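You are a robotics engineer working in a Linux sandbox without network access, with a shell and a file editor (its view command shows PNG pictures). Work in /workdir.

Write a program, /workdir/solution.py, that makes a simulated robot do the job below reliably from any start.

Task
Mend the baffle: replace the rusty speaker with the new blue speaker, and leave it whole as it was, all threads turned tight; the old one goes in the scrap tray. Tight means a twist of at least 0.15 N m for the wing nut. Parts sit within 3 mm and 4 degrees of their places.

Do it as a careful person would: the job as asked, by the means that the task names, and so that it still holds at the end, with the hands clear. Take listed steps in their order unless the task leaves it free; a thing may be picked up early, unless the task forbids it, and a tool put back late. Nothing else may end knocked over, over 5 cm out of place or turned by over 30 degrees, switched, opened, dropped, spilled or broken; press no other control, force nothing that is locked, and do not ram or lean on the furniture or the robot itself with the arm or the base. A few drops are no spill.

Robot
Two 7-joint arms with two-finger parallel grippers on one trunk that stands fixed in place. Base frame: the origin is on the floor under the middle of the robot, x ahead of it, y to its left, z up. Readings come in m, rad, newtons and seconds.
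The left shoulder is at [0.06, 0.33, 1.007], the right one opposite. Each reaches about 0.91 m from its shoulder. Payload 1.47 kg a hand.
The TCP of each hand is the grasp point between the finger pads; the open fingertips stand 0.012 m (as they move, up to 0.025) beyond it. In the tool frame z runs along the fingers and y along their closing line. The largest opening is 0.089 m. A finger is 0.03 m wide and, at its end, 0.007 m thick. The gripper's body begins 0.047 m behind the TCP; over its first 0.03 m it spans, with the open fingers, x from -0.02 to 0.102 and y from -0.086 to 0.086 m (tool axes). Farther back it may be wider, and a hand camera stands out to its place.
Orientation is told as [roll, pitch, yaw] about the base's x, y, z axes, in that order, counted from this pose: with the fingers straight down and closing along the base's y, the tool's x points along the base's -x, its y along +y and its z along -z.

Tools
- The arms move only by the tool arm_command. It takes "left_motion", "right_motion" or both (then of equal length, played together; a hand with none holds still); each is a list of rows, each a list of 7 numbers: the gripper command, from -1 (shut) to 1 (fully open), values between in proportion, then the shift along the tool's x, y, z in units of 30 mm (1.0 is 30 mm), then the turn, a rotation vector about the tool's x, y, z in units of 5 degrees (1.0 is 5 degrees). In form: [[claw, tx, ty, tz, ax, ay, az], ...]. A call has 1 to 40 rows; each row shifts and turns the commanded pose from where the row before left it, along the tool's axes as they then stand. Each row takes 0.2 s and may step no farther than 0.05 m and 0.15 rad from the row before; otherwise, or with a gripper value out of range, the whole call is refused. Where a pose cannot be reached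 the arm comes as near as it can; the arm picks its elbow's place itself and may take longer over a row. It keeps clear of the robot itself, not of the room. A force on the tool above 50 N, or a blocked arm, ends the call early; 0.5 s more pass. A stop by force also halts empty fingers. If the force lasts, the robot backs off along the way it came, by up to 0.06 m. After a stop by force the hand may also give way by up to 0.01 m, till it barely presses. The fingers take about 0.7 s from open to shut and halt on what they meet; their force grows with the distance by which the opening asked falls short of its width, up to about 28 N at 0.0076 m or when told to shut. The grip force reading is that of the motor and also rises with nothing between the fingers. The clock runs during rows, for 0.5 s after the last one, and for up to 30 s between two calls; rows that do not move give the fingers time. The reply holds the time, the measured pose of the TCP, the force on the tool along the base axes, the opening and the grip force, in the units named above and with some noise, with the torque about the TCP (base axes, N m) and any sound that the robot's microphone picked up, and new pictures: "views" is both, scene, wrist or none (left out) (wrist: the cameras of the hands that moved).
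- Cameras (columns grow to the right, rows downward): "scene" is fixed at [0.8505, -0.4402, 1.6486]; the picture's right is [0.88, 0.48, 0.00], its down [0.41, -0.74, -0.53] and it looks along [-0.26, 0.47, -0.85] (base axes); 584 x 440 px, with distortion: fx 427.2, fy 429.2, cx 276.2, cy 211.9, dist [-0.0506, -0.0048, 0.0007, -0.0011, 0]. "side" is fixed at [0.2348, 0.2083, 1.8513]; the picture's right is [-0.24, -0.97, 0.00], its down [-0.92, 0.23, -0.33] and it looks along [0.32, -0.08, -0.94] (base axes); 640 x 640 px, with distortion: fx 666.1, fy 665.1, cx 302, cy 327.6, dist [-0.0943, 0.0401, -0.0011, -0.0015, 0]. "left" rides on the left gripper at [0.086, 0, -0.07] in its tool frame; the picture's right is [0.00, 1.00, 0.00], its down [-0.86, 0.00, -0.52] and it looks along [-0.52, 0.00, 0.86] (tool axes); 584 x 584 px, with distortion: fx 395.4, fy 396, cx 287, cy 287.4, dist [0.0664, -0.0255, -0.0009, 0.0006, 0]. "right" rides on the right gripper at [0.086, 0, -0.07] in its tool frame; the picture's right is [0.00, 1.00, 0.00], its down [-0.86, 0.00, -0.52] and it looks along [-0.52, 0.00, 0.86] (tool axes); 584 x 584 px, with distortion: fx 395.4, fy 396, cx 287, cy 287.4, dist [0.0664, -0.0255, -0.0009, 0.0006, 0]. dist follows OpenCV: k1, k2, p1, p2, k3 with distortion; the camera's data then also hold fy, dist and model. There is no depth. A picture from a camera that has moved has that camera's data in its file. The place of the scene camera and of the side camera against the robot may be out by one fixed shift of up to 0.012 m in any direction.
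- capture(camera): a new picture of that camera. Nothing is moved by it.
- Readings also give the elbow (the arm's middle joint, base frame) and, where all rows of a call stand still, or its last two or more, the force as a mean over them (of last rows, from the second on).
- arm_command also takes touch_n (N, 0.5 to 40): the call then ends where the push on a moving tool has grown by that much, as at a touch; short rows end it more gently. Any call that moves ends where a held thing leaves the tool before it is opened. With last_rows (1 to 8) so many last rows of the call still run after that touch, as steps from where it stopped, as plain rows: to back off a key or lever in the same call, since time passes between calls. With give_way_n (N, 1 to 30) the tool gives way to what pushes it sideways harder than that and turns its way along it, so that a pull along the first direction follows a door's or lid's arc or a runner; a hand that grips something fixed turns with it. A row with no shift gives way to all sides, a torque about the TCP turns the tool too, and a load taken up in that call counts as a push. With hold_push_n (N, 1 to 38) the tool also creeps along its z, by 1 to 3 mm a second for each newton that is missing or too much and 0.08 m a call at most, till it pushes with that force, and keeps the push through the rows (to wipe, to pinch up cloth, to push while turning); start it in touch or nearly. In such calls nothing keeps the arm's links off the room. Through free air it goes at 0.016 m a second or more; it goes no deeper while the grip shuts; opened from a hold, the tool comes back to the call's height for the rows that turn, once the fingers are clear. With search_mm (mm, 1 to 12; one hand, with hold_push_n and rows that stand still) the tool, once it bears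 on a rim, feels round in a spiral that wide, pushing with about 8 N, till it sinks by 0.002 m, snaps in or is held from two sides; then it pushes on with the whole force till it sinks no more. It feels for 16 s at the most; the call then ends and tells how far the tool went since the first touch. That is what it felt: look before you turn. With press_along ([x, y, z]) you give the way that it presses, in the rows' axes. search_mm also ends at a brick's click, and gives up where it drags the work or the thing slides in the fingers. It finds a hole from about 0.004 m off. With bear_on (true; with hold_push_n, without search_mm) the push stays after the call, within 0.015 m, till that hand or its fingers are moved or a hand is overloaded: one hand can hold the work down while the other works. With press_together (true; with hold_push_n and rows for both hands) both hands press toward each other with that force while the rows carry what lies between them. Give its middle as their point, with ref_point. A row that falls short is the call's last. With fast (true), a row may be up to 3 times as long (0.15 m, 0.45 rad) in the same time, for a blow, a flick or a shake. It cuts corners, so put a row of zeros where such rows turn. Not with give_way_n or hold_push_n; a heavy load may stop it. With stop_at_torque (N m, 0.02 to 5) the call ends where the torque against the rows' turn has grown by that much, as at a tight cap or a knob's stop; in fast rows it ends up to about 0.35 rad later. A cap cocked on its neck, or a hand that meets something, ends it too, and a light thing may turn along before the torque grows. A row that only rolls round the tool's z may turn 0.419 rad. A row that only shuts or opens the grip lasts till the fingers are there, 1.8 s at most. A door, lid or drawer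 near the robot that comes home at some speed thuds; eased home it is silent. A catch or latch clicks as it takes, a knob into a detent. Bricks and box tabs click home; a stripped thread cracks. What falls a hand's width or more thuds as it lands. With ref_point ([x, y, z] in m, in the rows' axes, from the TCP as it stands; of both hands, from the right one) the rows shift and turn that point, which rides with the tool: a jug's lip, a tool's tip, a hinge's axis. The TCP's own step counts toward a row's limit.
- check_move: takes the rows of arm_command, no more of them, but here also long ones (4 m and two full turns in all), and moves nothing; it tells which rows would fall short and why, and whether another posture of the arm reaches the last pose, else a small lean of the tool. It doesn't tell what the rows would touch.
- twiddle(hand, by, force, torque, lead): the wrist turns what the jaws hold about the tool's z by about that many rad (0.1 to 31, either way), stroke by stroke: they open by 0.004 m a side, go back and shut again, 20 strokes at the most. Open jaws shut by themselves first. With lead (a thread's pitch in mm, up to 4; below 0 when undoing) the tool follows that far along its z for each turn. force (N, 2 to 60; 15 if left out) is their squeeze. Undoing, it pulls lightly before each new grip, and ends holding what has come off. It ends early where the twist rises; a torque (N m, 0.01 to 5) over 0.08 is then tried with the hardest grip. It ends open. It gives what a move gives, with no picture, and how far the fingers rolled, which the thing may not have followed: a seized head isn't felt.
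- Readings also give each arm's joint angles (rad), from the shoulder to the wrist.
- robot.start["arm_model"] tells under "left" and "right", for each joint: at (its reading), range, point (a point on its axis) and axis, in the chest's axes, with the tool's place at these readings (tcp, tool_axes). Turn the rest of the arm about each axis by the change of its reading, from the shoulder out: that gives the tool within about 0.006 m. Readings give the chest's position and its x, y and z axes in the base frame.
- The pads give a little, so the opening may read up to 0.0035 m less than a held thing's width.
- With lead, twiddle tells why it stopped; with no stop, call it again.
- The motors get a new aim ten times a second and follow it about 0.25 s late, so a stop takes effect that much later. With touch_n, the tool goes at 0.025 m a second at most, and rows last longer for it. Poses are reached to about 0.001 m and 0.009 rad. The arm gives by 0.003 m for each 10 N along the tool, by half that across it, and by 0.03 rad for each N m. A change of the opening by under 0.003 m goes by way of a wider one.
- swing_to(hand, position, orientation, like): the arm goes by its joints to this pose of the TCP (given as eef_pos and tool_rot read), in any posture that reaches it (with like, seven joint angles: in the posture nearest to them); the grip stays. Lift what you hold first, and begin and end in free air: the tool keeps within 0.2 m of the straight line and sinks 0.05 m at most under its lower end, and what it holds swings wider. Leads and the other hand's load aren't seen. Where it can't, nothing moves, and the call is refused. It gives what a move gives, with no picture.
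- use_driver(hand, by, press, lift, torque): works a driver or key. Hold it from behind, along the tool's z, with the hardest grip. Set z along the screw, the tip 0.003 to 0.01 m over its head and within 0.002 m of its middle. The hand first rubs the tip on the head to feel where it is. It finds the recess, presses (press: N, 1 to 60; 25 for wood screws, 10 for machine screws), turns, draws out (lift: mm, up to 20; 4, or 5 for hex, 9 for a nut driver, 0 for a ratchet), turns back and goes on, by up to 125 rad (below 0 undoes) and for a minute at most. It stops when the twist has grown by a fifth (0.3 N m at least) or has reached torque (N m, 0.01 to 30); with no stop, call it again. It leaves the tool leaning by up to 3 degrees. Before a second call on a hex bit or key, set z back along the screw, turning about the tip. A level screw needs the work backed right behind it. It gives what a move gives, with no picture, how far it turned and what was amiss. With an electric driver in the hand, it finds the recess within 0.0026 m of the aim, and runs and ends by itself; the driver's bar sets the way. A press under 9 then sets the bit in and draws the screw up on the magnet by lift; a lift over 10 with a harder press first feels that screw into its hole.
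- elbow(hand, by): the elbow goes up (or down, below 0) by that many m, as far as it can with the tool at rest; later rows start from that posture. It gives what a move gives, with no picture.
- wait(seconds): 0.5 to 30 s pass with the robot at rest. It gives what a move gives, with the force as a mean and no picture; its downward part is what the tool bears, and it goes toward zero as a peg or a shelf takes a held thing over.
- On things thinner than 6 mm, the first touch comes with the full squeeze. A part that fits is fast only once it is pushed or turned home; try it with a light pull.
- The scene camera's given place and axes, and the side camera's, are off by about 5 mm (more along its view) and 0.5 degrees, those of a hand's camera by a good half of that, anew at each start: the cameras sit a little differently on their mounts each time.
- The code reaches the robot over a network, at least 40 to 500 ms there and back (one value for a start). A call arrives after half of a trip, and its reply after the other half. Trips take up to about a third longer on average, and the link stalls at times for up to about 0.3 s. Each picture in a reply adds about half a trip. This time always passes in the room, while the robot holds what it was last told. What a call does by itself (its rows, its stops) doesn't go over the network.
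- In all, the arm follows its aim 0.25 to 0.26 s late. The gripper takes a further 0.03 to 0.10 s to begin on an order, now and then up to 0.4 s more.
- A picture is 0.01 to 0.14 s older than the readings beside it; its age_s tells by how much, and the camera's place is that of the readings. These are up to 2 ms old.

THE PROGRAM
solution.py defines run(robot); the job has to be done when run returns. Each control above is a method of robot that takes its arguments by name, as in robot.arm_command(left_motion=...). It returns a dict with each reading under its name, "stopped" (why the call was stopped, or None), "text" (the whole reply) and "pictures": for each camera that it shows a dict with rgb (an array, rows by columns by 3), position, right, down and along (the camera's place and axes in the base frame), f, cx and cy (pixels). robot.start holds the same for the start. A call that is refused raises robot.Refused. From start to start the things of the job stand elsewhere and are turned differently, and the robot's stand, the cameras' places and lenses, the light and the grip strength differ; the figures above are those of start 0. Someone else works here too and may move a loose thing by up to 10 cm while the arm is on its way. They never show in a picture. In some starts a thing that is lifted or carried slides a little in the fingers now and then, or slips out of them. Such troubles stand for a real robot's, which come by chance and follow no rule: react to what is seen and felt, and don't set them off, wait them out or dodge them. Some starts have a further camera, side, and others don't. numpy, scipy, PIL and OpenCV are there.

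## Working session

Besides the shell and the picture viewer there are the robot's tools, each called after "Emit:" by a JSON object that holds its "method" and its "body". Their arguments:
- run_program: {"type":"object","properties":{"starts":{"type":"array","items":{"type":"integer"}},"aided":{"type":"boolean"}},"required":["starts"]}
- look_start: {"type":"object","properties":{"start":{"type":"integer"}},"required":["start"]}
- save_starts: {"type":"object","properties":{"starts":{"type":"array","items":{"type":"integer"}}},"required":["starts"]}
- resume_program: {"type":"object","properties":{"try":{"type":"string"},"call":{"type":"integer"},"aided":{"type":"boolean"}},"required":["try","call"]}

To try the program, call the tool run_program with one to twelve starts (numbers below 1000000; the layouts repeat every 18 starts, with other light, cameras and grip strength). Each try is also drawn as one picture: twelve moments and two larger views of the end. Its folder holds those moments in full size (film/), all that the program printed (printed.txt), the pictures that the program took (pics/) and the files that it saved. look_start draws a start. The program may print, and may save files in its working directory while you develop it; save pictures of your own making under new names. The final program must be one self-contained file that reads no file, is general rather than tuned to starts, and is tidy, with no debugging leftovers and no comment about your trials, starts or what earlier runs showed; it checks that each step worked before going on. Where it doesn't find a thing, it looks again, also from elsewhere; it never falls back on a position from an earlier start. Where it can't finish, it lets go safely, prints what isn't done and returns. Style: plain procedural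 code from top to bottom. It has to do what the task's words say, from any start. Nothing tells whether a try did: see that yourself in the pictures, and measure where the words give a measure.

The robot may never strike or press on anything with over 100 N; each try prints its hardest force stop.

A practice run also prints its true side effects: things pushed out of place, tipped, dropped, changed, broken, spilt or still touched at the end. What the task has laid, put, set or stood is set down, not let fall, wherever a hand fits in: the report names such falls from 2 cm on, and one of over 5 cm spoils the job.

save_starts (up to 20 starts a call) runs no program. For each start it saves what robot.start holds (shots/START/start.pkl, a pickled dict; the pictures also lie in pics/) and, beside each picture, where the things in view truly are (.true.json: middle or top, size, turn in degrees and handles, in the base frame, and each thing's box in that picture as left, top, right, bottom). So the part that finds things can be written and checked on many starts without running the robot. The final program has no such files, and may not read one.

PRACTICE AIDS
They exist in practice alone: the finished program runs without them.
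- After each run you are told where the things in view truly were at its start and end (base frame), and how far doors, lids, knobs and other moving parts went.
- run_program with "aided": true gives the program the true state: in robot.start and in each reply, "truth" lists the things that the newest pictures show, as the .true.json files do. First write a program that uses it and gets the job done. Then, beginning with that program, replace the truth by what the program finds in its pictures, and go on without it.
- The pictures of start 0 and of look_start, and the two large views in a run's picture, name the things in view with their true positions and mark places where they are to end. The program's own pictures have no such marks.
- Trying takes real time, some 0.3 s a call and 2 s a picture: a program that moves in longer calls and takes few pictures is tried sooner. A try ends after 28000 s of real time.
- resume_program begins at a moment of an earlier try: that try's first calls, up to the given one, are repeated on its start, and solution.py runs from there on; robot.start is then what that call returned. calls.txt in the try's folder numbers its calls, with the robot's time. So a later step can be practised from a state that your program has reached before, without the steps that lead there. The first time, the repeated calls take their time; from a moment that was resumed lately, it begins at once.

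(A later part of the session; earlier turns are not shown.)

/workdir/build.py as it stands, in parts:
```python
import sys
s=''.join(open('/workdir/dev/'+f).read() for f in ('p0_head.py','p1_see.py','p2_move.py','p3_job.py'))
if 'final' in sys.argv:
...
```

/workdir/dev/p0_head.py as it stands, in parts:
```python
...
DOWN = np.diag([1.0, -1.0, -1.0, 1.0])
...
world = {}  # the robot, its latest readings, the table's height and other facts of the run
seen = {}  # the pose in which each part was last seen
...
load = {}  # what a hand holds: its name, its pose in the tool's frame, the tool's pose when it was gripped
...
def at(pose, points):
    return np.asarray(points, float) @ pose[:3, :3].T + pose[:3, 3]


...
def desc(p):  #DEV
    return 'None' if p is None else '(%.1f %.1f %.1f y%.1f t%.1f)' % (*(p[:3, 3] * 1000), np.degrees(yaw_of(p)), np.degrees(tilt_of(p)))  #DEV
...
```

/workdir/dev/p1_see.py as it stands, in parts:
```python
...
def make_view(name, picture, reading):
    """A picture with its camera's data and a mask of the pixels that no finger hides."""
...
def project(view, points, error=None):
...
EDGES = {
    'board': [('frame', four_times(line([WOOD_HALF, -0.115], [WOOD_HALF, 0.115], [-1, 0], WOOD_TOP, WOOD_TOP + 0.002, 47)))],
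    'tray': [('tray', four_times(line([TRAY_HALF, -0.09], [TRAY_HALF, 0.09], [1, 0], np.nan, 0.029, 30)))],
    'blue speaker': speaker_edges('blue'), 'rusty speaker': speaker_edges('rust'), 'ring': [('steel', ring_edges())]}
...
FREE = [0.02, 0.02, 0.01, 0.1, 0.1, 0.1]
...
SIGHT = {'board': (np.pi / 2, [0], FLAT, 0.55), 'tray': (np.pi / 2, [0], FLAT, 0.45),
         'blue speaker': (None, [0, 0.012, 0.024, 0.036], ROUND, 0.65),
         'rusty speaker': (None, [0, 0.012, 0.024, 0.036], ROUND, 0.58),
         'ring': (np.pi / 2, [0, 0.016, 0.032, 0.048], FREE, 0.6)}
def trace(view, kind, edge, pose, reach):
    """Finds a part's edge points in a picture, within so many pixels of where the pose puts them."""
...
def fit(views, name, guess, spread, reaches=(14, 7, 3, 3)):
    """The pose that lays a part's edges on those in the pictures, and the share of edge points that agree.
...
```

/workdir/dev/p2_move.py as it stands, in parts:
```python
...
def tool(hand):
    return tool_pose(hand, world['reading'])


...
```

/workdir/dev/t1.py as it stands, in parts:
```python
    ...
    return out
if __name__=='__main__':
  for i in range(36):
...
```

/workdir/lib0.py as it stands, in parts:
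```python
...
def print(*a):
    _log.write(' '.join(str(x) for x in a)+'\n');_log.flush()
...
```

```bash
cd /workdir/runs/009_start0; grep -v "^ *[0-9]*     \." log.txt | cut -c1-230 | head -150
```

```text
    0 ===== survey ()
    6 unfold left [-0.325, -0.513, -0.01, 2.234, -0.009, 1.417, 0.009] None
   12 unfold right [-0.309, -0.508, -0.024, 2.229, -0.012, 1.424, 0.017] None
   12 survey board (618.1 198.0 740.0 y-15.0 t0.0) [#6 true 621 197 foot 740 y-103.0 t0]
   12 survey tray (624.1 -168.0 740.0 y25.0 t0.0) [#6]
   12 survey blue speaker (636.1 510.0 740.0 y0.0 t0.0) [#6 true 645 507 foot 740 y-34.0 t0]
   18   fit blue speaker (642.3 507.4 739.0 y0.0 t0.4) agree 1.00 from (636.1 510.0 740.0 y0.0 t0.0) [#8 true 645 507 foot 740 y-34.0 t0]
   22   fit board (619.0 197.4 740.0 y-12.9 t0.0) agree 1.00 from (618.1 198.0 740.0 y-15.0 t0.0) [#10 true 621 197 foot 740 y-103.0 t0]
   22 ===== bring_board_in_reach ()
   24   fit board (618.8 197.1 740.0 y-13.0 t0.0) agree 1.00 from (619.0 197.4 740.0 y-12.9 t0.0) [#12 true 621 197 foot 740 y-103.0 t0]
   24 working place (618.8 197.1 740.0 y-13.0 t0.0)
   24 ===== calibrate ()
   40 calibrate (621.3 197.0 738.3 y-13.0 t0.0) 0.9727488151658767 [#14 true 621 197 foot 740 y-103.0 t0]
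   50 calibrated (621.3 197.0 740.0 y-13.0 t0.0) 0.9691943127962085 [-0.9 -0.8 -1.9  0.5 -4.4 -3.9] (621.2 196.9 764.0 y-13.0 t0.0)
   50 ===== remove_nut ((-1, -1),)
   54   fit board (621.5 197.8 740.0 y-13.1 t0.0) agree 1.00 from (621.3 197.0 740.0 y-13.0 t0.0) [#34 true 621 197 foot 740 y-103.0 t0]
   59   nut on (-1, -1) (538.3 146.0 773.5 y81.6 t0.0) overlap 0.68 [#37 true 538 145 foot 775 y-103.0 t0]
  179   nut at (552.7 106.5 770.0 y77.3 t0.0) overlap 0.85 [#85 true 553 106 foot 770 y-103.0 t0]
  179 ===== remove_nut ((1, 1),)
  182   fit board (621.3 197.1 740.0 y-13.1 t0.0) agree 0.99 from (621.5 197.8 740.0 y-13.1 t0.0) [#88 true 621 197 foot 740 y-103.0 t0]
  187   nut on (1, 1) (704.5 248.9 775.0 y75.3 t0.0) overlap 0.73 [#91 true 704 249 foot 775 y-103.0 t0]
  273 SETBACK the wing nut is stuck
  276 ===== remove_nut ((1, 1),)
  278   fit board (621.0 196.8 740.0 y-13.0 t0.0) agree 0.99 from (621.3 197.1 740.0 y-13.1 t0.0) [#130 true 621 197 foot 740 y-103.0 t0]
  284   nut on (1, 1) (704.1 248.8 779.3 y77.0 t0.0) overlap 0.76 [#133 true 704 249 foot 780 y-100.0 t0]
  319   nut at (689.3 288.0 770.0 y84.8 t0.0) overlap 0.85 [#155 true 690 288 foot 770 y-96.0 t0]
  319 ===== remove_nut ((-1, 1),)
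  323   fit board (620.2 197.0 740.0 y-12.9 t0.0) agree 0.99 from (621.0 196.8 740.0 y-13.0 t0.0) [#158 true 621 197 foot 740 y-103.0 t0]
  328   nut on (-1, 1) (568.1 280.1 773.9 y75.3 t0.0) overlap 0.71 [#161 true 569 280 foot 775 y-103.0 t0]
  442   nut at (596.8 307.5 770.0 y80.1 t0.0) overlap 0.86 [#209 true 597 308 foot 770 y80.0 t0]
  442 ===== remove_nut ((1, -1),)
  446   fit board (620.4 196.4 740.0 y-12.9 t0.0) agree 0.99 from (620.2 197.0 740.0 y-12.9 t0.0) [#212 true 621 197 foot 740 y-103.0 t0]
  451   nut on (1, -1) (672.5 113.3 774.3 y73.0 t0.0) overlap 0.68 [#215 true 673 114 foot 775 y-103.0 t0]
  566   nut at (643.5 85.8 770.0 y76.2 t0.0) overlap 0.84 [#261 true 644 85 foot 770 y76.0 t0]
  566 ===== remove_ring ()
  570   fit ring (619.7 197.4 771.0 y-13.1 t0.1) agree 0.97 from (621.3 197.0 772.0 y-13.0 t0.0) [#264 true 621 197 foot 772 y-103.0 t0]
  574   fit blue speaker (643.4 508.6 739.4 y-0.0 t0.2) agree 1.00 from (642.3 507.4 739.0 y0.0 t0.4) [#266 true 645 507 foot 740 y-34.0 t0]
  576 free place (745.2 669.9 740.0 y40.1 t0.0) 0.06713158
  582   fit ring (620.1 196.1 769.6 y-13.1 t1.5) agree 0.80 from (619.7 197.4 771.0 y-13.1 t0.1) [#273 true 621 197 foot 772 y-103.0 t0]
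  586 SETBACK something is in the way of the left hand
  587 ===== remove_ring ()
  589   fit ring (620.0 197.4 770.9 y-12.9 t0.1) agree 0.98 from (619.7 197.4 771.0 y-13.1 t0.1) [#277 true 621 197 foot 772 y-103.0 t0]
  593   fit blue speaker (643.7 508.7 739.7 y-0.0 t0.2) agree 1.00 from (643.4 508.6 739.4 y-0.0 t0.2) [#279 true 645 507 foot 740 y-34.0 t0]
  596 free place (535.2 664.9 740.0 y28.6 t0.0) 0.06495378
  602   fit ring (620.6 196.3 772.1 y-13.0 t0.4) agree 0.81 from (620.0 197.4 770.9 y-12.9 t0.1) [#286 true 621 197 foot 772 y-103.0 t0]
  611   fit ring (618.4 197.2 864.3 y-13.0 t0.7) agree 1.00 from (619.0 196.9 864.9 y-13.0 t0.6) [#291 true 619 198 foot 863 y-103.0 t1]
  611   hold changed by [-0.7  0.2 -0.7] [-0.6  0.7 -0. ]
  616   fit ring (534.6 666.3 860.6 y28.8 t1.0) agree 1.00 from (534.5 666.1 863.0 y28.6 t0.4) [#293 true 535 667 foot 858 y-61.0 t1]
  616   hold changed by [ 0.1  0.1 -2.4] [-0.5 -0.4  0.2]
  626 ===== remove_ring ()
  630   fit ring (536.4 664.9 739.1 y28.8 t0.2) agree 0.95 from (536.9 664.4 741.4 y28.9 t0.2) [#299 true 537 665 foot 740 y-61.0 t0]
  630 ===== scrap_old_speaker ()
  638   fit tray (624.4 -172.3 740.0 y25.0 t0.0) agree 0.58 from (624.1 -168.0 740.0 y25.0 t0.0) [#301 true 625 -173 foot 740 y-64.0 t0]
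  641   fit rusty speaker (621.6 197.6 765.2 y-13.0 t0.5) agree 0.95 from (621.2 196.9 764.0 y-13.0 t0.0) [#303 true 621 197 foot 764 y-103.0 t0]
  643   fit rusty speaker (621.2 197.3 764.9 y-13.0 t0.4) agree 1.00 from (621.6 197.6 765.2 y-13.0 t0.5) [#305 true 621 197 foot 764 y-103.0 t0]
  652   fit rusty speaker (621.0 201.2 799.3 y-12.9 t0.2) agree 0.89 from (622.0 199.9 800.4 y-12.9 t0.4) [#310 true 622 201 foot 799 y-103.0 t0]
  652   hold changed by [-1.2  1.1 -1.1] [-0.   0.1 -0. ]
  657   fit rusty speaker (625.3 -174.1 800.8 y-40.8 t0.1) agree 0.89 from (625.4 -173.8 800.6 y-40.8 t0.0) [#312 true 626 -175 foot 801 y-131.0 t0]
  657   hold changed by [ 0.1 -0.2  0.2] [ 0.1  0.  -0. ]
  665 ===== scrap_old_speaker ()
  667   fit tray (624.9 -172.1 740.0 y25.3 t0.0) agree 0.90 from (624.4 -172.3 740.0 y25.0 t0.0) [#318 true 625 -173 foot 740 y-64.0 t0]
  668   fit rusty speaker (624.6 -171.8 743.7 y-40.8 t0.1) agree 1.00 from (624.6 -171.8 744.3 y-40.8 t0.2) [#320 true 625 -172 foot 744 y-131.0 t0]
  668 ===== fit_new_speaker ()
  672   fit board (620.4 197.2 740.0 y-13.0 t0.0) agree 0.99 from (620.4 196.4 740.0 y-12.9 t0.0) [#322 true 621 197 foot 740 y-103.0 t0]
  675   fit blue speaker (643.5 508.0 739.7 y-0.0 t0.0) agree 1.00 from (643.7 508.7 739.7 y-0.0 t0.2) [#324 true 645 507 foot 740 y-34.0 t0]
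  675   label 56.0 match 0.94
  681   fit blue speaker (643.9 507.3 739.9 y56.0 t0.1) agree 0.94 from (643.5 508.0 739.7 y56.0 t0.0) [#327 true 645 507 foot 740 y-34.0 t0]
  690   fit blue speaker (644.4 508.7 798.4 y56.0 t0.1) agree 0.89 from (644.5 508.0 798.5 y56.0 t0.1) [#332 true 645 508 foot 798 y-34.0 t0]
  690   hold changed by [ 0.6  0.5 -0.2] [-0.1 -0.1  0. ]
  695   fit blue speaker (619.0 199.5 801.3 y-13.0 t0.3) agree 0.89 from (619.4 199.7 800.8 y-13.0 t0.2) [#334 true 619 199 foot 801 y-103.0 t0]
  695   hold changed by [-0.4 -0.3  0.5] [0.2 0.  0. ]
  695   label 0.0 match 0.94
  700   speaker gap 0.3
  701 ===== fit_new_speaker ()
  703   fit board (620.6 196.5 740.0 y-13.1 t0.0) agree 0.98 from (620.4 197.2 740.0 y-13.0 t0.0) [#340 true 621 197 foot 740 y-103.0 t0]
  705   fit blue speaker (621.2 197.1 764.8 y-12.9 t0.2) agree 1.00 from (620.8 197.2 764.3 y-12.9 t0.3) [#342 true 621 197 foot 764 y-103.0 t0]
  705   label 0.0 match 0.93
  705 ===== fit_ring ()
  706   fit board (621.3 197.4 740.0 y-13.0 t0.0) agree 0.72 from (620.6 196.5 740.0 y-13.1 t0.0) [#344 true 621 197 foot 740 y-103.0 t0]
  710   fit ring (535.2 665.3 739.0 y28.7 t0.2) agree 0.95 from (536.4 664.9 739.1 y28.8 t0.2) [#346 true 537 665 foot 740 y-61.0 t0]
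  716   fit ring (536.8 664.3 739.3 y28.7 t0.1) agree 0.98 from (535.2 665.3 739.0 y28.7 t0.2) [#349 true 537 665 foot 740 y-61.0 t0]
  726   fit ring (536.9 663.0 864.8 y28.6 t0.7) agree 1.00 from (536.8 663.3 864.9 y28.7 t0.1) [#354 true 537 664 foot 863 y-61.0 t1]
  726   hold changed by [ 0.  -0.3 -0.1] [-0.5  0.2 -0.1]
  732   fit ring (621.0 196.8 866.6 y-12.8 t0.2) agree 1.00 from (621.5 196.9 866.5 y-12.7 t0.3) [#356 true 622 197 foot 863 y-103.0 t1]
  732   hold changed by [-0.5 -0.2  0.1] [-0.1  0.2 -0.1]
  735   fit ring (622.8 197.7 797.7 y-12.8 t0.0) agree 1.00 from (622.6 197.5 797.9 y-12.8 t0.2) [#358 true 623 198 foot 795 y-103.0 t1]
  735   hold changed by [ 0.2  0.2 -0.2] [0.2 0.1 0. ]
  742   fit ring (620.1 196.6 773.5 y-13.0 t1.4) agree 1.00 from (619.7 196.9 773.2 y-12.9 t1.2) [#362 true 621 197 foot 772 y-103.0 t0]
  742   hold changed by [ 0.4 -0.2  0.3] [-0.1 -0.2 -0.1]
  742   ring gap 1.2 (-1.0 -1.1 1.5 y-0.1 t1.4)
  744 ===== fit_ring ()
  747   fit board (620.8 197.3 740.0 y-12.9 t0.0) agree 0.99 from (621.3 197.4 740.0 y-13.0 t0.0) [#366 true 621 197 foot 740 y-103.0 t0]
  750   fit ring (620.7 197.9 771.0 y-13.0 t0.1) agree 0.98 from (620.1 196.6 773.5 y-13.0 t1.4) [#368 true 621 197 foot 772 y-103.0 t0]
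  750 ===== screw_nut_on ((-1, -1), 0.12)
  752   fit board (620.2 196.4 740.0 y-13.1 t0.0) agree 0.68 from (620.8 197.3 740.0 y-12.9 t0.0) [#370 true 621 197 foot 740 y-103.0 t0]
  758   nut on (-1, -1) (537.0 144.6 778.0 y0.0 t0.0) overlap 0.00 [#373]
  764   nut at (552.2 106.6 770.0 y77.3 t0.0) overlap 0.86 [#377 true 552 106 foot 770 y-103.0 t0]
  781   nut gap -0.5
  784   nut on (-1, -1) (537.0 144.6 779.5 y74.7 t0.0) overlap 0.72 [#391 true 537 145 foot 780 y-103.0 t0]
  881   strokes 16
  883   nut on (-1, -1) (537.0 144.6 773.7 y-1.3 t0.0) overlap 0.61 [#429 true 537 145 foot 774 y-177.0 t0]
  883 ===== screw_nut_on ((1, 1), 0.12)
  886   fit board (620.6 197.1 740.0 y-13.0 t0.0) agree 1.00 from (620.2 196.4 740.0 y-13.1 t0.0) [#432 true 620 197 foot 740 y-103.0 t0]
  891   nut on (1, 1) (703.8 249.0 778.0 y0.0 t0.0) overlap 0.00 [#435]
  897   nut at (688.4 287.7 770.0 y85.9 t0.0) overlap 0.86 [#439 true 689 288 foot 770 y-96.0 t0]
  920   nut gap 7.0
  920 SETBACK a wing nut does not go on its stud
  928 ===== screw_nut_on ((1, 1), 0.12)
  929   fit board (620.7 197.3 740.0 y-13.0 t0.0) agree 1.00 from (620.6 197.1 740.0 y-13.0 t0.0) [#456 true 621 197 foot 740 y-103.0 t0]
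  935   nut on (1, 1) (703.8 249.3 778.0 y0.0 t0.0) overlap 0.00 [#459]
  942   nut at (688.0 287.8 770.0 y83.7 t0.0) overlap 0.85 [#463 true 688 288 foot 770 y-95.0 t0]
  968   nut gap 4.6
  968 SETBACK a wing nut does not go on its stud
  976 ===== screw_nut_on ((1, 1), 0.12)
  978   fit board (620.2 197.0 740.0 y-13.0 t0.0) agree 1.00 from (620.7 197.3 740.0 y-13.0 t0.0) [#480 true 621 197 foot 740 y-103.0 t0]
  984   nut on (1, 1) (703.4 248.9 778.0 y0.0 t0.0) overlap 0.00 [#483]
  990   nut at (688.3 287.2 770.0 y83.5 t0.0) overlap 0.84 [#487 true 689 287 foot 770 y-95.0 t0]
 1016   nut gap 6.9
 1016 SETBACK a wing nut does not go on its stud
 1023 ===== screw_nut_on ((1, 1), 0.12)
 1025   fit board (620.6 197.2 740.0 y-13.0 t0.0) agree 0.94 from (620.2 197.0 740.0 y-13.0 t0.0) [#504 true 621 197 foot 740 y-103.0 t0]
 1032   nut on (1, 1) (703.7 249.1 778.0 y0.0 t0.0) overlap 0.00 [#507]
 1038   nut at (688.0 285.9 770.0 y85.0 t0.0) overlap 0.85 [#511 true 689 286 foot 770 y-95.0 t0]
 1062   nut gap 7.1
 1062 SETBACK a wing nut does not go on its stud
 1070 ===== screw_nut_on ((1, 1), 0.12)
 1072   fit board (620.9 196.9 740.0 y-13.1 t0.0) agree 0.97 from (620.6 197.2 740.0 y-13.0 t0.0) [#528 true 621 197 foot 740 y-103.0 t0]
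 1078   nut on (1, 1) (704.1 248.7 778.0 y0.0 t0.0) overlap 0.00 [#531]
 1084   nut at (687.5 286.0 770.0 y83.9 t0.0) overlap 0.85 [#535 true 688 286 foot 770 y-96.0 t0]
 1111   nut gap 5.9
 1111 SETBACK a wing nut does not go on its stud
 1119 ===== screw_nut_on ((1, 1), 0.12)
 1121   fit board (621.0 197.2 740.0 y-13.0 t0.0) agree 0.99 from (620.9 196.9 740.0 y-13.1 t0.0) [#552 true 621 197 foot 740 y-103.0 t0]
 1127   nut on (1, 1) (704.1 249.1 778.0 y0.0 t0.0) overlap 0.00 [#555]
 1133   nut at (686.9 285.8 770.0 y83.5 t0.0) overlap 0.85 [#559 true 688 286 foot 770 y-96.0 t0]
 1160   nut gap 3.7
 1160 SETBACK a wing nut does not go on its stud
 1168 ===== screw_nut_on ((1, 1), 0.12)
 1170   fit board (619.4 197.5 740.0 y-12.9 t0.0) agree 1.00 from (621.0 197.2 740.0 y-13.0 t0.0) [#576 true 620 197 foot 740 y-103.0 t0]
 1175   nut on (1, 1) (702.4 249.6 778.0 y0.0 t0.0) overlap 0.00 [#579]
 1182   nut at (686.5 286.4 770.0 y83.7 t0.0) overlap 0.84 [#583 true 687 286 foot 770 y-96.0 t0]
 1207   nut gap 5.6
 1207 SETBACK a wing nut does not go on its stud
```

View /workdir/runs/009_start0/film.png

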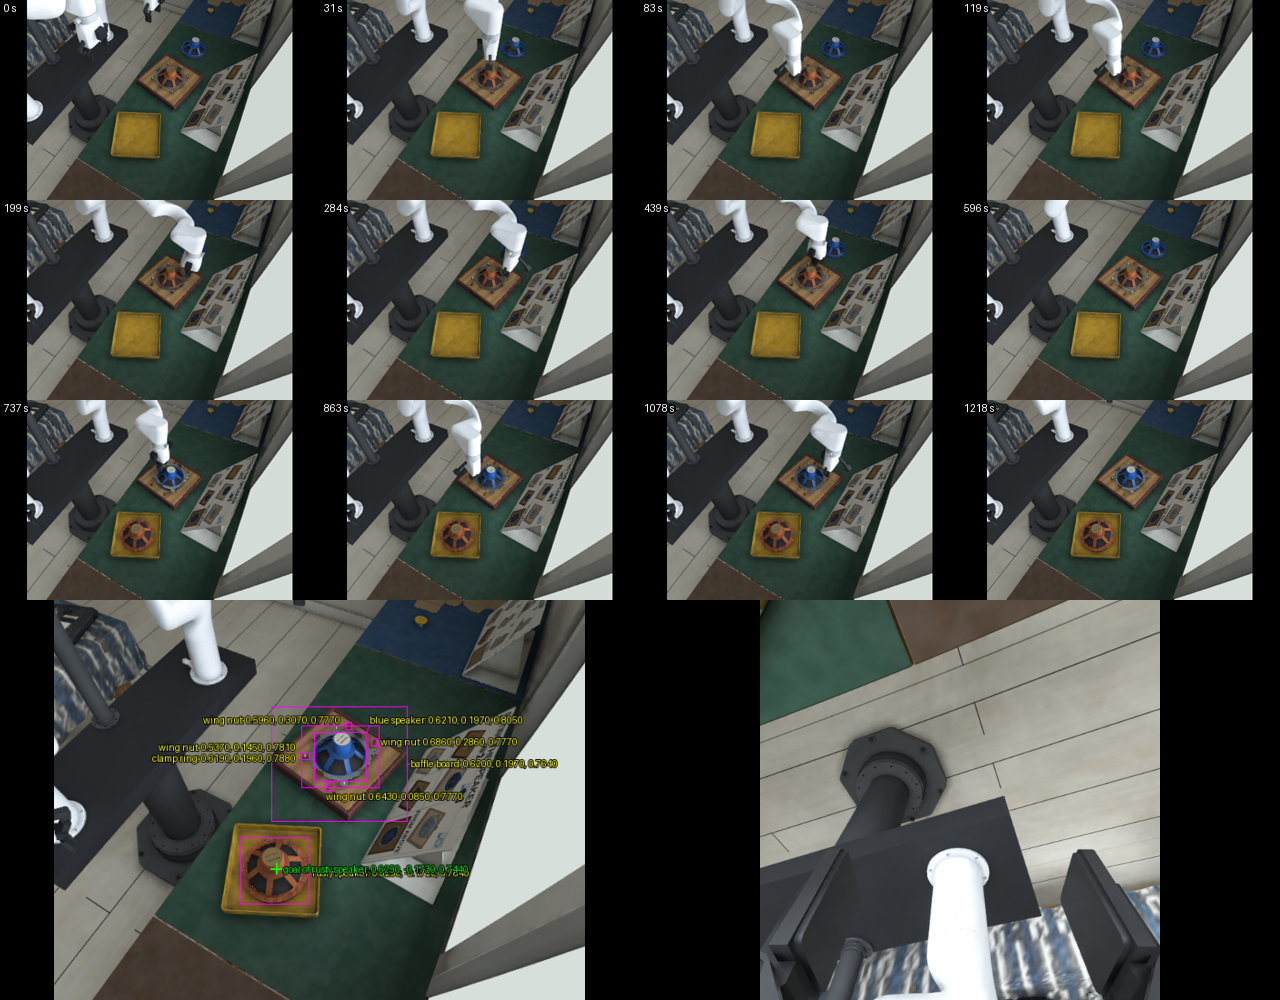

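```bash
cd /workdir/runs; ls -la --time-style=full-iso 009_start0/log.txt 009_start1/log.txt ../solution.py | cut -c30-; ls 009_start0/pics | head -3; for s in 1 3 10; do echo "#### $s"; grep -v "^ *[0-9]*     \." 009_start$s/log.txt | grep -v "nut at\|nut on\|== screw\|== remove_nut" | cut -c1-175 | sed 's/from ([^)]*)//' | head -82 | awk 'NR>3'; done
```

```text
1 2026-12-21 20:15:48.749610238 +0000 ../solution.py
7 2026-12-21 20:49:24.869722168 +0000 009_start0/log.txt
7 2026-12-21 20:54:16.213734379 +0000 009_start1/log.txt
000_left.json
000_left.png
000_right.json
#### 1
   14 survey board (690.0 54.0 740.0 y0.0 t0.0) [#6 true 694 59 foot 740 y-92.0 t0]
   14 survey tray (654.0 -282.0 740.0 y0.0 t0.0) [#6]
   14 survey blue speaker (630.0 342.0 740.0 y0.0 t0.0) [#6 true 637 339 foot 740 y-88.0 t0]
   20   fit blue speaker (638.0 337.8 737.3 y0.0 t0.2) agree 1.00  [#8 true 637 339 foot 740 y-88.0 t0]
   25   fit board (694.0 57.4 740.0 y-2.4 t0.0) agree 1.00  [#10 true 694 59 foot 740 y-92.0 t0]
   25 ===== bring_board_in_reach ()
   28   fit board (694.1 57.0 740.0 y-2.4 t0.0) agree 1.00  [#12 true 694 59 foot 740 y-92.0 t0]
   28 working place (604.1 92.0 740.0 y-2.4 t0.0)
   31   fit board (694.0 57.1 740.0 y-2.4 t0.0) agree 1.00  [#14 true 694 59 foot 740 y-92.0 t0]
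   45 ===== bring_board_in_reach ()
   48   fit board (606.6 89.1 740.0 y-1.5 t0.0) agree 1.00  [#21 true 607 91 foot 740 y-91.0 t0]
   48 working place (601.6 89.1 740.0 y-1.5 t0.0)
   48 ===== calibrate ()
   71 calibrate (606.3 91.2 736.3 y-1.2 t0.0) 1.0 [#23 true 607 91 foot 740 y-91.0 t0]
   82 calibrated (606.3 91.2 740.0 y-1.2 t0.0) 1.0 [-1.   2.6 -2.2  1.6  3.1  6.2] (606.3 91.1 764.0 y-1.2 t0.0)
   87   fit board (606.1 91.2 740.0 y-1.2 t0.0) agree 1.00  [#43 true 607 91 foot 740 y-91.0 t0]
  228   fit board (606.3 91.6 740.0 y-1.3 t0.0) agree 1.00  [#95 true 607 91 foot 740 y-91.0 t0]
  368   fit board (606.2 91.5 740.0 y-1.2 t0.0) agree 1.00  [#147 true 607 91 foot 740 y-91.0 t0]
  490   fit board (606.1 91.5 740.0 y-1.2 t0.0) agree 1.00  [#195 true 607 91 foot 740 y-91.0 t0]
  616 SETBACK the wing nut is stuck
  624   fit board (605.5 91.9 740.0 y-1.2 t0.0) agree 1.00  [#242 true 606 91 foot 740 y-91.0 t0]
  680 ===== remove_ring ()
  685   fit ring (605.1 91.9 771.5 y-1.3 t0.2) agree 0.98  [#270 true 606 91 foot 772 y-91.0 t0]
  690   fit blue speaker (636.9 339.9 740.6 y-0.0 t0.2) agree 1.00  [#272 true 637 339 foot 740 y-88.0 t0]
  694 free place (820.0 395.1 740.0 y5.7 t0.0) 0.005451207
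  702   fit ring (606.0 91.1 770.7 y-1.4 t0.5) agree 0.81  [#279 true 606 91 foot 772 y-91.0 t0]
  707 SETBACK something is in the way of the left hand
  709 ===== remove_ring ()
  711   fit ring (605.2 91.6 771.3 y-1.2 t0.3) agree 1.00  [#283 true 606 91 foot 772 y-91.0 t0]
  716   fit blue speaker (636.5 339.6 740.7 y0.0 t0.2) agree 1.00  [#285 true 637 339 foot 740 y-88.0 t0]
  719 free place (820.1 390.0 740.0 y5.7 t0.0) 0.0054455283
  727   fit ring (606.0 91.0 771.0 y-1.3 t0.5) agree 0.82  [#292 true 606 91 foot 772 y-91.0 t0]
  738   fit ring (604.0 91.0 863.2 y-1.2 t1.9) agree 1.00  [#297 true 604 91 foot 860 y-91.0 t2]
  738   hold changed by [ 0.2  0.1 -1.1] [-0.4  1.2  0. ]
  744   fit ring (820.2 389.9 865.1 y5.5 t0.2) agree 1.00  [#299 true 820 390 foot 865 y-84.0 t0]
  744   hold changed by [-0.6  0.2 -0.8] [-0.2  0.3 -0. ]
  756 ===== remove_ring ()
  761   fit ring (820.7 389.7 739.6 y5.6 t0.1) agree 1.00  [#305 true 821 389 foot 740 y-84.0 t0]
  761 ===== scrap_old_speaker ()
  766   fit board (605.5 91.9 740.0 y-1.2 t0.0) agree 1.00  [#307 true 606 91 foot 740 y-91.0 t0]
  775 right camera [ 0.00125095  0.00308318 -0.0078278   0.00145311 -0.00308157 -0.00128905]
  779   fit tray (658.9 -284.2 740.0 y-0.7 t0.0) agree 1.00  [#312 true 659 -285 foot 740 y-91.0 t0]
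  783   fit rusty speaker (606.3 92.3 765.4 y-1.2 t0.3) agree 0.98  [#314 true 606 91 foot 764 y-91.0 t0]
  786   fit rusty speaker (606.1 92.2 764.7 y-1.2 t0.3) agree 0.94  [#316 true 606 91 foot 764 y-91.0 t0]
  797   fit rusty speaker (604.8 93.2 797.8 y-1.2 t0.3) agree 0.87  [#321 true 605 93 foot 797 y-91.0 t0]
  797   hold changed by [-0.8  0.5 -0.5] [ 0.2 -0.  -0. ]
  804   fit rusty speaker (660.4 -285.0 797.8 y-34.0 t0.2) agree 0.89  [#323 true 661 -286 foot 798 y-124.0 t0]
  804   hold changed by [-0.2  0.2 -0.5] [-0.1 -0.1  0. ]
  812 ===== scrap_old_speaker ()
  816   fit tray (658.5 -284.1 740.0 y-0.7 t0.0) agree 1.00  [#329 true 659 -285 foot 740 y-91.0 t0]
  818   fit rusty speaker (660.0 -284.4 743.9 y-34.0 t0.0) agree 1.00  [#331 true 661 -285 foot 744 y-124.0 t0]
  818 ===== fit_new_speaker ()
  825   fit board (605.5 91.9 740.0 y-1.2 t0.0) agree 1.00  [#334 true 606 91 foot 740 y-91.0 t0]
  829   fit blue speaker (636.5 339.8 740.5 y0.0 t0.2) agree 1.00  [#336 true 637 339 foot 740 y-88.0 t0]
  829   label 3.0 match 0.96
  836   fit blue speaker (636.4 339.8 740.2 y3.0 t0.1) agree 0.96  [#339 true 637 339 foot 740 y-88.0 t0]
  847   fit blue speaker (637.6 338.2 799.0 y3.0 t0.2) agree 0.93  [#344 true 638 338 foot 798 y-88.0 t0]
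  847   hold changed by [ 0.4 -1.2 -0.2] [ 0.  -0.2 -0. ]
  852   fit blue speaker (604.9 92.3 800.7 y-1.3 t0.1) agree 0.92  [#346 true 606 92 foot 800 y-92.0 t0]
  852   hold changed by [-0.3 -0.2 -0.2] [-0.  0. -0.]
  852   label 0.0 match 0.86
  858   speaker gap -0.2
  860 ===== fit_new_speaker ()
  863   fit board (605.2 91.8 740.0 y-1.2 t0.0) agree 1.00  [#352 true 606 91 foot 740 y-91.0 t0]
  865   fit blue speaker (606.3 91.3 764.8 y-1.3 t0.1) agree 1.00  [#354 true 607 91 foot 764 y-92.0 t0]
  865   label 0.0 match 0.97
  865 ===== fit_ring ()
  868   fit board (605.4 91.9 740.0 y-1.3 t0.0) agree 1.00  [#356 true 606 91 foot 740 y-91.0 t0]
  872   fit ring (820.6 389.6 739.6 y5.6 t0.2) agree 1.00  [#358 true 821 389 foot 740 y-84.0 t0]
  881   fit ring (821.4 389.6 738.8 y5.6 t0.2) agree 0.98  [#361 true 821 389 foot 740 y-84.0 t0]
  893   fit ring (821.0 388.9 863.7 y5.8 t1.1) agree 1.00  [#366 true 821 389 foot 863 y-84.0 t1]
  893   hold changed by [-0.  -0.3 -0.2] [0.5 0.3 0.2]
  899   fit ring (604.4 94.1 862.3 y-1.1 t0.9) agree 1.00  [#368 true 605 94 foot 862 y-91.0 t1]
  899   hold changed by [-0.2  0.3 -1.5] [ 0.2  1.1 -0. ]
  904   fit ring (605.9 92.7 797.6 y-1.1 t0.5) agree 0.98  [#370 true 606 93 foot 796 y-91.0 t1]
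  904   hold changed by [-0.1 -0.2  1. ] [-0.2 -0.5 -0. ]
  922   fit ring (605.6 92.3 772.2 y-2.2 t0.6) agree 0.98  [#374 true 606 92 foot 772 y-92.0 t1]
  922   hold changed by [-0.5  1.1 -0.1] [-0.1  0.3  0.3]
  922   ring gap 0.3 (0.2 0.4 0.2 y-0.9 t0.6)
#### 3
   14 survey board (725.8 149.9 740.0 y10.0 t0.0) [#6 true 724 149 foot 740 y-81.0 t0]
   14 survey tray (755.8 -168.1 740.0 y5.0 t0.0) [#6]
   14 survey blue speaker (749.8 473.9 764.0 y0.0 t0.0) [#6 true 756 475 foot 740 y87.0 t0]
   21   fit blue speaker (751.4 473.7 744.3 y0.0 t0.4) agree 1.00  [#8 true 756 475 foot 740 y87.0 t0]
   25   fit board (720.3 148.5 740.0 y9.4 t0.0) agree 1.00  [#10 true 724 149 foot 740 y-81.0 t0]
   25 ===== bring_board_in_reach ()
   27   fit board (720.2 148.4 740.0 y9.4 t0.0) agree 1.00  [#12 true 724 149 foot 740 y-81.0 t0]
   27 working place (635.2 183.4 740.0 y9.4 t0.0)
   29   fit board (720.0 148.4 740.0 y9.3 t0.0) agree 1.00  [#14 true 724 149 foot 740 y-81.0 t0]
   42 ===== bring_board_in_reach ()
   45   fit board (638.0 178.8 740.0 y11.0 t0.0) agree 1.00  [#21 true 641 179 foot 740 y-79.0 t0]
   45 working place (633.0 178.8 740.0 y11.0 t0.0)
   45 ===== calibrate ()
   62 calibrate (640.9 179.3 741.0 y11.0 t0.0) 1.0 [#23 true 641 179 foot 740 y-79.0 t0]
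   73 calibrated (640.9 179.3 739.8 y11.0 t0.0) 1.0 [-1.1 -3.3  0.8 -5.2  0.3 -2.3] (640.9 179.3 763.8 y11.0 t0.0)
   77   fit board (641.1 179.5 739.8 y10.9 t0.0) agree 1.00  [#43 true 641 179 foot 740 y-79.0 t0]
  189 SETBACK the wing nut is stuck
  195   fit board (640.8 179.5 739.8 y10.9 t0.0) agree 1.00  [#90 true 641 179 foot 740 y-79.0 t0]
  244   fit board (640.7 179.6 739.8 y10.8 t0.0) agree 1.00  [#118 true 641 180 foot 740 y-79.0 t0]
  354   fit board (640.4 179.4 739.8 y10.9 t0.0) agree 1.00  [#166 true 641 180 foot 740 y-79.0 t0]
  478   fit board (640.6 179.5 739.8 y11.0 t0.0) agree 1.00  [#218 true 641 180 foot 740 y-79.0 t0]
  600 ===== remove_ring ()
  604   fit ring (640.0 179.9 771.2 y11.0 t0.1) agree 0.99  [#270 true 641 180 foot 772 y-79.0 t0]
  609   fit blue speaker (755.4 475.4 740.1 y0.0 t0.1) agree 1.00  [#272 true 756 475 foot 740 y87.0 t0]
  613 free place (649.8 634.9 739.8 y28.6 t0.0) 0.015522317
  620   fit ring (640.6 178.9 771.2 y10.9 t0.2) agree 0.81  [#279 true 641 180 foot 772 y-79.0 t0]
  630   fit ring (639.8 178.7 864.7 y10.6 t0.8) agree 1.00  [#284 true 640 179 foot 863 y-79.0 t1]
  630   hold changed by [-0.2 -0.2 -0.3] [-0.2  0.7 -0.2]
  636   fit ring (649.8 635.8 866.2 y28.8 t0.8) agree 1.00  [#286 true 650 636 foot 864 y-61.0 t1]
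  636   hold changed by [-0.2  0.3  0.3] [-0.6 -0.2 -0. ]
  646 ===== remove_ring ()
  650   fit ring (650.2 634.9 739.4 y28.7 t0.1) agree 1.00  [#292 true 651 635 foot 740 y-61.0 t0]
  650 ===== scrap_old_speaker ()
  656   fit board (640.2 179.6 739.8 y10.9 t0.0) agree 1.00  [#294 true 641 180 foot 740 y-79.0 t0]
  664 right camera [-2.57598887e-05  2.85666200e-03 -5.71371277e-04  6.63351793e-03
  2.25834297e-04 -1.67114993e-03]
  667   fit tray (753.9 -171.8 740.0 y4.2 t0.0) agree 0.66  [#299 true 754 -172 foot 740 y-86.0 t0]
  670   fit rusty speaker (640.8 179.5 765.2 y11.0 t0.2) agree 1.00  [#301 true 641 180 foot 764 y-79.0 t0]
  672   fit rusty speaker (640.5 179.7 764.4 y11.0 t0.3) agree 1.00  [#303 true 641 180 foot 764 y-79.0 t0]
  681   fit rusty speaker (641.1 179.0 798.5 y11.1 t0.6) agree 0.97  [#308 true 641 179 foot 797 y-76.0 t1]
  681   hold changed by [ 0.2 -0.9 -1.7] [-0.4 -0.3 -0. ]
  687   fit rusty speaker (754.0 -171.2 799.5 y-17.6 t0.3) agree 0.95  [#310 true 754 -171 foot 799 y-105.0 t0]
  687   hold changed by [-0.  -0.2 -0.2] [0. 0. 0.]
  694 ===== scrap_old_speaker ()
  697   fit tray (754.0 -171.6 740.0 y4.3 t0.0) agree 0.76  [#316 true 754 -172 foot 740 y-86.0 t0]
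  699   fit rusty speaker (754.1 -171.1 743.8 y-17.5 t0.1) agree 1.00  [#318 true 755 -171 foot 744 y-105.0 t0]
  699 ===== fit_new_speaker ()
  706   fit board (640.0 179.6 739.8 y10.9 t0.0) agree 1.00  [#321 true 641 180 foot 740 y-79.0 t0]
  710   fit blue speaker (755.3 475.4 739.5 y0.0 t0.1) agree 1.00  [#323 true 756 475 foot 740 y87.0 t0]
  710   label 176.0 match 0.97
  713   fit blue speaker (755.3 475.5 740.2 y176.0 t0.1) agree 1.00  [#326 true 756 475 foot 740 y87.0 t0]
  723   fit blue speaker (755.4 477.6 798.9 y176.0 t0.2) agree 0.91  [#331 true 756 477 foot 799 y87.0 t0]
  723   hold changed by [-0.3 -0.6 -0.4] [-0.   0.2 -0. ]
  728   fit blue speaker (639.8 178.7 801.1 y11.1 t0.3) agree 0.90  [#333 true 640 179 foot 801 y-78.0 t0]
  728   hold changed by [-0.5 -0.2  0.4] [-0.1  0.   0. ]
  728   label 1.0 match 0.91
  733   speaker gap 0.2
  734 ===== fit_new_speaker ()
  738   fit board (640.3 179.7 739.8 y10.9 t0.0) agree 1.00  [#339 true 641 180 foot 740 y-79.0 t0]
  740   fit blue speaker (640.7 179.6 764.2 y10.8 t0.1) agree 1.00  [#341 true 641 180 foot 764 y-80.0 t0]
  740   label 0.0 match 0.98
  740 ===== fit_ring ()
  742   fit board (640.2 179.9 739.8 y10.9 t0.0) agree 1.00  [#343 true 641 180 foot 740 y-79.0 t0]
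  746   fit ring (650.1 635.2 739.2 y28.6 t0.1) agree 0.99  [#345 true 651 635 foot 740 y-61.0 t0]
  753   fit ring (650.7 634.8 739.1 y28.7 t0.2) agree 0.98  [#348 true 651 635 foot 740 y-61.0 t0]
  764   fit ring (651.3 634.6 862.0 y28.5 t1.3) agree 1.00  [#353 true 651 635 foot 862 y-61.0 t1]
  764   hold changed by [ 0.4 -0.5 -2.4] [ 0.4  1.  -0. ]
  770   fit ring (640.5 180.6 864.8 y10.9 t0.3) agree 1.00  [#355 true 640 181 foot 866 y-79.0 t0]
  770   hold changed by [0.1 0.5 0.3] [0.4 0.2 0.1]
  774   fit ring (639.5 178.0 795.8 y10.8 t0.1) agree 0.96  [#357 true 639 179 foot 796 y-79.0 t1]
  774   hold changed by [-0.4 -0.4 -0.9] [-0.   0.2 -0.1]
  781   fit ring (641.1 180.0 771.6 y11.1 t1.2) agree 1.00  [#361 true 641 180 foot 771 y-79.0 t1]
  781   hold changed by [-0.2  0.2  0.8] [ 0.1 -0.3 -0. ]
  781   ring gap -1.0 (0.9 0.0 -0.2 y0.2 t1.2)
  783 ===== fit_ring ()
  786   fit board (640.4 179.6 739.8 y10.9 t0.0) agree 1.00  [#365 true 641 180 foot 740 y-79.0 t0]
  788   fit ring (640.0 180.4 771.1 y11.0 t0.1) agree 0.99  [#367 true 641 180 foot 772 y-79.0 t0]
  791   fit board (639.9 179.9 739.8 y11.0 t0.0) agree 0.97  [#369 true 641 180 foot 740 y-79.0 t0]
  826   nut gap -0.8
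#### 10
   14 survey board (516.0 144.1 740.0 y-5.0 t0.0) [#6 true 513 144 foot 740 y-96.0 t0]
   14 survey tray (546.0 -191.9 740.0 y15.0 t0.0) [#6 true 540 -194 foot 740 y-74.0 t0]
   14 survey blue speaker (564.0 474.1 740.0 y0.0 t0.0) [#6 true 554 472 foot 740 y-66.0 t0]
   19   fit blue speaker (555.8 471.4 740.8 y0.0 t8.1) agree 0.17  [#8 true 554 472 foot 740 y-66.0 t0]
   19   fit blue speaker (554.4 470.8 745.7 y0.0 t0.4) agree 1.00  [#8 true 554 472 foot 740 y-66.0 t0]
   22   fit board (511.0 144.3 740.0 y-6.1 t0.0) agree 1.00  [#10 true 513 144 foot 740 y-96.0 t0]
   22 ===== bring_board_in_reach ()
   23   fit board (510.7 144.6 740.0 y-6.0 t0.0) agree 1.00  [#12 true 513 144 foot 740 y-96.0 t0]
   23 working place (510.7 144.6 740.0 y-6.0 t0.0)
   23 ===== calibrate ()
   38 calibrate (512.4 144.4 744.3 y-6.1 t0.0) 0.9949431099873578 [#14 true 513 144 foot 740 y-96.0 t0]
   49 calibrated (512.4 144.3 739.8 y-6.1 t0.0) 0.9949431099873578 [ 0.3 -4.8  4.5  4.6  5.4  2.2] (512.3 144.3 763.8 y-6.1 t0.0)
   53   fit board (512.5 144.4 739.8 y-6.1 t0.0) agree 1.00  [#34 true 513 144 foot 740 y-96.0 t0]
  159   fit board (512.0 144.5 739.8 y-6.1 t0.0) agree 1.00  [#82 true 513 144 foot 740 y-96.0 t0]
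  285   fit board (512.2 144.5 739.8 y-6.0 t0.0) agree 1.00  [#136 true 512 144 foot 740 y-96.0 t0]
  402   fit board (512.0 144.4 739.8 y-6.0 t0.0) agree 1.00  [#188 true 512 144 foot 740 y-96.0 t0]
  517 ===== remove_ring ()
  521   fit ring (511.9 144.6 771.0 y-6.1 t0.2) agree 0.98  [#240 true 512 144 foot 772 y-96.0 t0]
  525   fit blue speaker (553.9 472.1 739.9 y0.0 t0.1) agree 1.00  [#242 true 554 472 foot 740 y-66.0 t0]
  527 free place (455.0 635.0 739.8 y40.1 t0.0) 0.030239565
  533   fit ring (512.6 144.3 771.2 y-6.1 t0.2) agree 0.84  [#249 true 512 144 foot 772 y-96.0 t0]
  542   fit ring (511.8 143.1 861.6 y-6.0 t0.8) agree 1.00  [#254 true 512 143 foot 860 y-96.0 t1]
  542   hold changed by [-0.5 -0.1 -0.5] [-0.1  0.6  0. ]
  548   fit ring (456.0 636.3 864.3 y40.1 t0.3) agree 0.98  [#256 true 455 636 foot 865 y-50.0 t0]
  548   hold changed by [ 0.6  0.1 -1.2] [-0.1  0.3 -0.1]
  558 ===== remove_ring ()
  562   fit ring (454.0 634.1 739.4 y40.0 t0.2) agree 1.00  [#262 true 454 634 foot 740 y-50.0 t0]
  562 ===== scrap_old_speaker ()
  569   fit tray (539.7 -193.4 740.0 y15.6 t0.0) agree 0.70  [#264 true 540 -194 foot 740 y-74.0 t0]
  573   fit rusty speaker (513.3 144.1 764.9 y-6.1 t0.5) agree 0.99  [#266 true 512 144 foot 764 y-96.0 t0]
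  574   fit rusty speaker (512.4 144.4 763.7 y-6.1 t0.3) agree 0.91  [#268 true 512 144 foot 764 y-96.0 t0]
  583   fit rusty speaker (512.7 144.4 798.2 y-6.0 t0.2) agree 0.85  [#273 true 513 144 foot 798 y-96.0 t0]
  583   hold changed by [0.3 0.3 0.2] [-0.  -0.2  0. ]
  588   fit rusty speaker (540.9 -192.7 801.1 y-30.8 t0.3) agree 0.90  [#275 true 542 -193 foot 801 y-121.0 t0]
  588   hold changed by [-0.5 -0.  -0.5] [-0.   0.1  0. ]
  596 ===== scrap_old_speaker ()
  598   fit tray (539.8 -193.3 740.0 y15.7 t0.0) agree 0.77  [#281 true 540 -194 foot 740 y-74.0 t0]
  599   fit rusty speaker (540.7 -192.8 743.5 y-31.3 t0.1) agree 1.00  [#283 true 541 -193 foot 744 y-122.0 t0]
  599 ===== fit_new_speaker ()
  603   fit board (512.1 144.7 739.8 y-6.0 t0.0) agree 1.00  [#285 true 512 144 foot 740 y-96.0 t0]
  606   fit blue speaker (554.0 471.9 740.2 y0.0 t0.1) agree 1.00  [#287 true 554 472 foot 740 y-66.0 t0]
  606   label 24.0 match 0.95
  612   fit blue speaker (533.3 455.7 714.6 y24.0 t4.9) agree 0.13  [#290 true 502 407 foot 740 y-66.0 t0]
  612   fit blue speaker (471.2 413.5 667.2 y24.0 t30.6) agree 0.15  [#290 true 502 407 foot 740 y-66.0 t0]
  612 SETBACK the blue speaker is no longer where it was
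  613 ===== fit_new_speaker ()
  615   fit board (512.1 144.3 739.8 y-6.1 t0.0) agree 1.00  [#293 true 512 144 foot 740 y-96.0 t0]
  618   fit blue speaker (557.4 473.9 745.4 y24.0 t2.3) agree 0.05  [#295 true 502 407 foot 740 y-66.0 t0]
  618   fit blue speaker (471.4 407.0 662.5 y24.0 t36.5) agree 0.19  [#295 true 502 407 foot 740 y-66.0 t0]
  618   fit blue speaker (502.1 407.5 740.1 y0.0 t0.1) agree 0.92  [#295 true 502 407 foot 740 y-66.0 t0]
  620   fit blue speaker (502.1 407.3 740.4 y0.0 t0.1) agree 1.00  [#297 true 502 407 foot 740 y-66.0 t0]
  620   label 24.0 match 0.95
  625   fit blue speaker (502.0 407.1 740.0 y24.0 t0.1) agree 0.92  [#300 true 502 407 foot 740 y-66.0 t0]
  634   fit blue speaker (501.0 408.1 798.5 y23.9 t0.1) agree 0.90  [#305 true 501 408 foot 798 y-66.0 t0]
  634   hold changed by [-0.4  0.1 -0.1] [-0.1 -0.1 -0. ]
  638   fit blue speaker (511.8 144.4 799.4 y-5.8 t0.1) agree 0.89  [#307 true 512 144 foot 799 y-96.0 t0]
  638   hold changed by [-0.5 -0.1  0.2] [-0.  0. -0.]
  638   label 0.0 match 0.94
  643   speaker gap 0.4
  644 ===== fit_new_speaker ()
  646   fit board (512.1 144.3 739.8 y-6.0 t0.0) agree 1.00  [#313 true 512 144 foot 740 y-96.0 t0]
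  648   fit blue speaker (513.2 144.3 764.5 y-5.9 t0.0) agree 1.00  [#315 true 513 144 foot 764 y-96.0 t0]
  648   label 0.0 match 0.97
  648 ===== fit_ring ()
  649   fit board (511.8 144.7 739.8 y-6.0 t0.0) agree 1.00  [#317 true 512 144 foot 740 y-96.0 t0]
  652   fit ring (453.9 634.3 739.3 y39.9 t0.2) agree 0.99  [#319 true 454 634 foot 740 y-50.0 t0]
  659   fit ring (454.9 634.5 739.2 y40.0 t0.2) agree 0.98  [#322 true 454 634 foot 740 y-50.0 t0]
  668   fit ring (456.7 636.3 864.7 y40.0 t1.0) agree 1.00  [#327 true 456 636 foot 862 y-50.0 t1]
  668   hold changed by [ 2.7 -0.1  0.1] [-0.7  0.1  0.1]
  674   fit ring (510.1 143.3 863.2 y-6.2 t0.7) agree 1.00  [#329 true 510 143 foot 861 y-96.0 t1]
  674   hold changed by [-0.7 -0.5 -0.7] [ 0.5  0.6 -0.2]
  678   fit ring (510.9 145.4 795.2 y-6.3 t0.4) agree 1.00  [#331 true 511 145 foot 793 y-96.0 t1]
  678   hold changed by [-0.1  0.4  0. ] [-0.4  0.2 -0.1]
  683   fit ring (512.4 144.9 771.6 y-5.7 t1.5) agree 0.98  [#334 true 512 144 foot 772 y-96.0 t1]
  683   hold changed by [ 0.2  0.4 -1.4] [1.7 0.1 0.3]
  683   ring gap 1.2 (0.6 0.2 -0.2 y0.3 t1.5)
  684 ===== fit_ring ()
  688   fit board (512.3 144.6 739.8 y-6.0 t0.0) agree 1.00  [#338 true 512 144 foot 740 y-96.0 t0]
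  689   fit ring (511.6 144.8 771.4 y-5.9 t0.2) agree 0.99  [#340 true 512 144 foot 772 y-96.0 t0]
```

```bash
cd /workdir/dev; cat > rv.py <<'E'
import pickle,sys,os
exec(''.join(open('/workdir/dev/'+f).read() for f in ('p0_head.py','p1_see.py','p2_move.py','p3_job.py')))
np.set_printoptions(suppress=True,linewidth=200)
def log(*w): print(*w)
def rv(run,n):
    cam,pic,r,truth,m,s,a,j,l,w=pickle.load(open('/workdir/runs/%s/v%04d.pkl'%(run,n),'rb'))
    for d,e in ((mount,m),(seen,s),(aim,a),(jaws,j),(load,l),(world,w)): d.clear();d.update(e)
    world['reading']=r
    v=make_view(cam,dict(pic,rgb=cv2.imdecode(pic['rgb'],1)),r);v['truth']=truth;v['number']=n
    return v
def draw(v,name=None,pose=None):
    im=v['rgb'].copy()
    im[v['free']==0]=im[v['free']==0]//2+np.array([60,0,0],np.uint8)
    for kind,e in EDGES.get(name,[]):
        P,uv,n,_=trace(v,kind,e,pose,3)
        for a,b in zip(project(v,at(pose,P)),uv):
            cv2.circle(im,tuple(int(c) for c in b.round()),1,(0,255,0) if np.linalg.norm(a-b)<1 else (255,0,255),-1)
    cv2.putText(im,str(v['number']),(3,16),0,0.6,(255,255,0),2)
    return im
def sheet(ims,cols=3,scale=1):
    ims=[cv2.resize(i,(int(584*scale),int(584*scale)),interpolation=cv2.INTER_AREA) for i in ims]
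    ims+=[0*ims[0]]*(-len(ims)%cols)
    cv2.imwrite('/tmp/m.png',np.vstack([np.hstack(ims[k:k+cols]) for k in range(0,len(ims),cols)])[...,::-1])
if __name__=='__main__':
    sheet([draw(rv(sys.argv[1],int(n))) for n in sys.argv[2:]],3 if len(sys.argv)<9 else 4,1 if len(sys.argv)<9 else 0.72)
E
python - <<'E'
from rv import *
ims=[]
for n,name in ((344,'board'),(370,'board'),(366,'board'),(273,'ring'),(432,'board'),(435,None)):
    v=rv('009_start0',n);p=None
    if name:
        p,a=fit([v],name,seen[name],SIGHT[name][2]);print(n,desc(p),a,v['age_s'],desc(tool('left')@DOWN),(at(np.linalg.inv(tool('left')),v['position'])*1000).round(2))
        p2,a=fit([v],name,seen[name],FREE);print('   free',desc(p2),a)
    ims.append(draw(v,name,p))
sheet(ims)
E
```

```text
344 (621.3 197.4 740.0 y-13.0 t0.0) 0.7218045112781954 0.116 (620.4 198.3 941.7 y-13.4 t0.1) [ 86.    -0.28 -69.03]
   free (620.2 197.7 738.8 y-13.0 t0.1) 0.9849624060150376
370 (620.2 196.4 740.0 y-13.1 t0.0) 0.6793893129770993 0.094 (621.6 198.1 939.1 y-13.0 t0.3) [ 85.31  -0.06 -68.05]
   free (618.7 197.8 737.8 y-13.0 t0.1) 0.9847328244274809
366 (620.8 197.3 740.0 y-12.9 t0.0) 0.9924812030075187 0.103 (623.5 199.0 941.2 y-13.8 t0.3) [ 85.94  -0.14 -70.07]
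   free (620.3 197.4 739.6 y-12.9 t0.1) 0.9849624060150376
273 (620.1 196.1 769.6 y-13.1 t1.5) 0.8037383177570093 0.104 (535.4 218.2 856.5 y76.9 t0.2) [ 86.24  -0.38 -70.03]
   free (620.1 196.1 769.6 y-13.1 t1.5) 0.8037383177570093
432 (620.6 197.1 740.0 y-13.0 t0.0) 1.0 0.111 (621.8 194.2 940.4 y-13.4 t0.2) [ 86.01   0.1  -70.3 ]
   free (620.3 197.1 739.8 y-13.0 t0.1) 1.0
```

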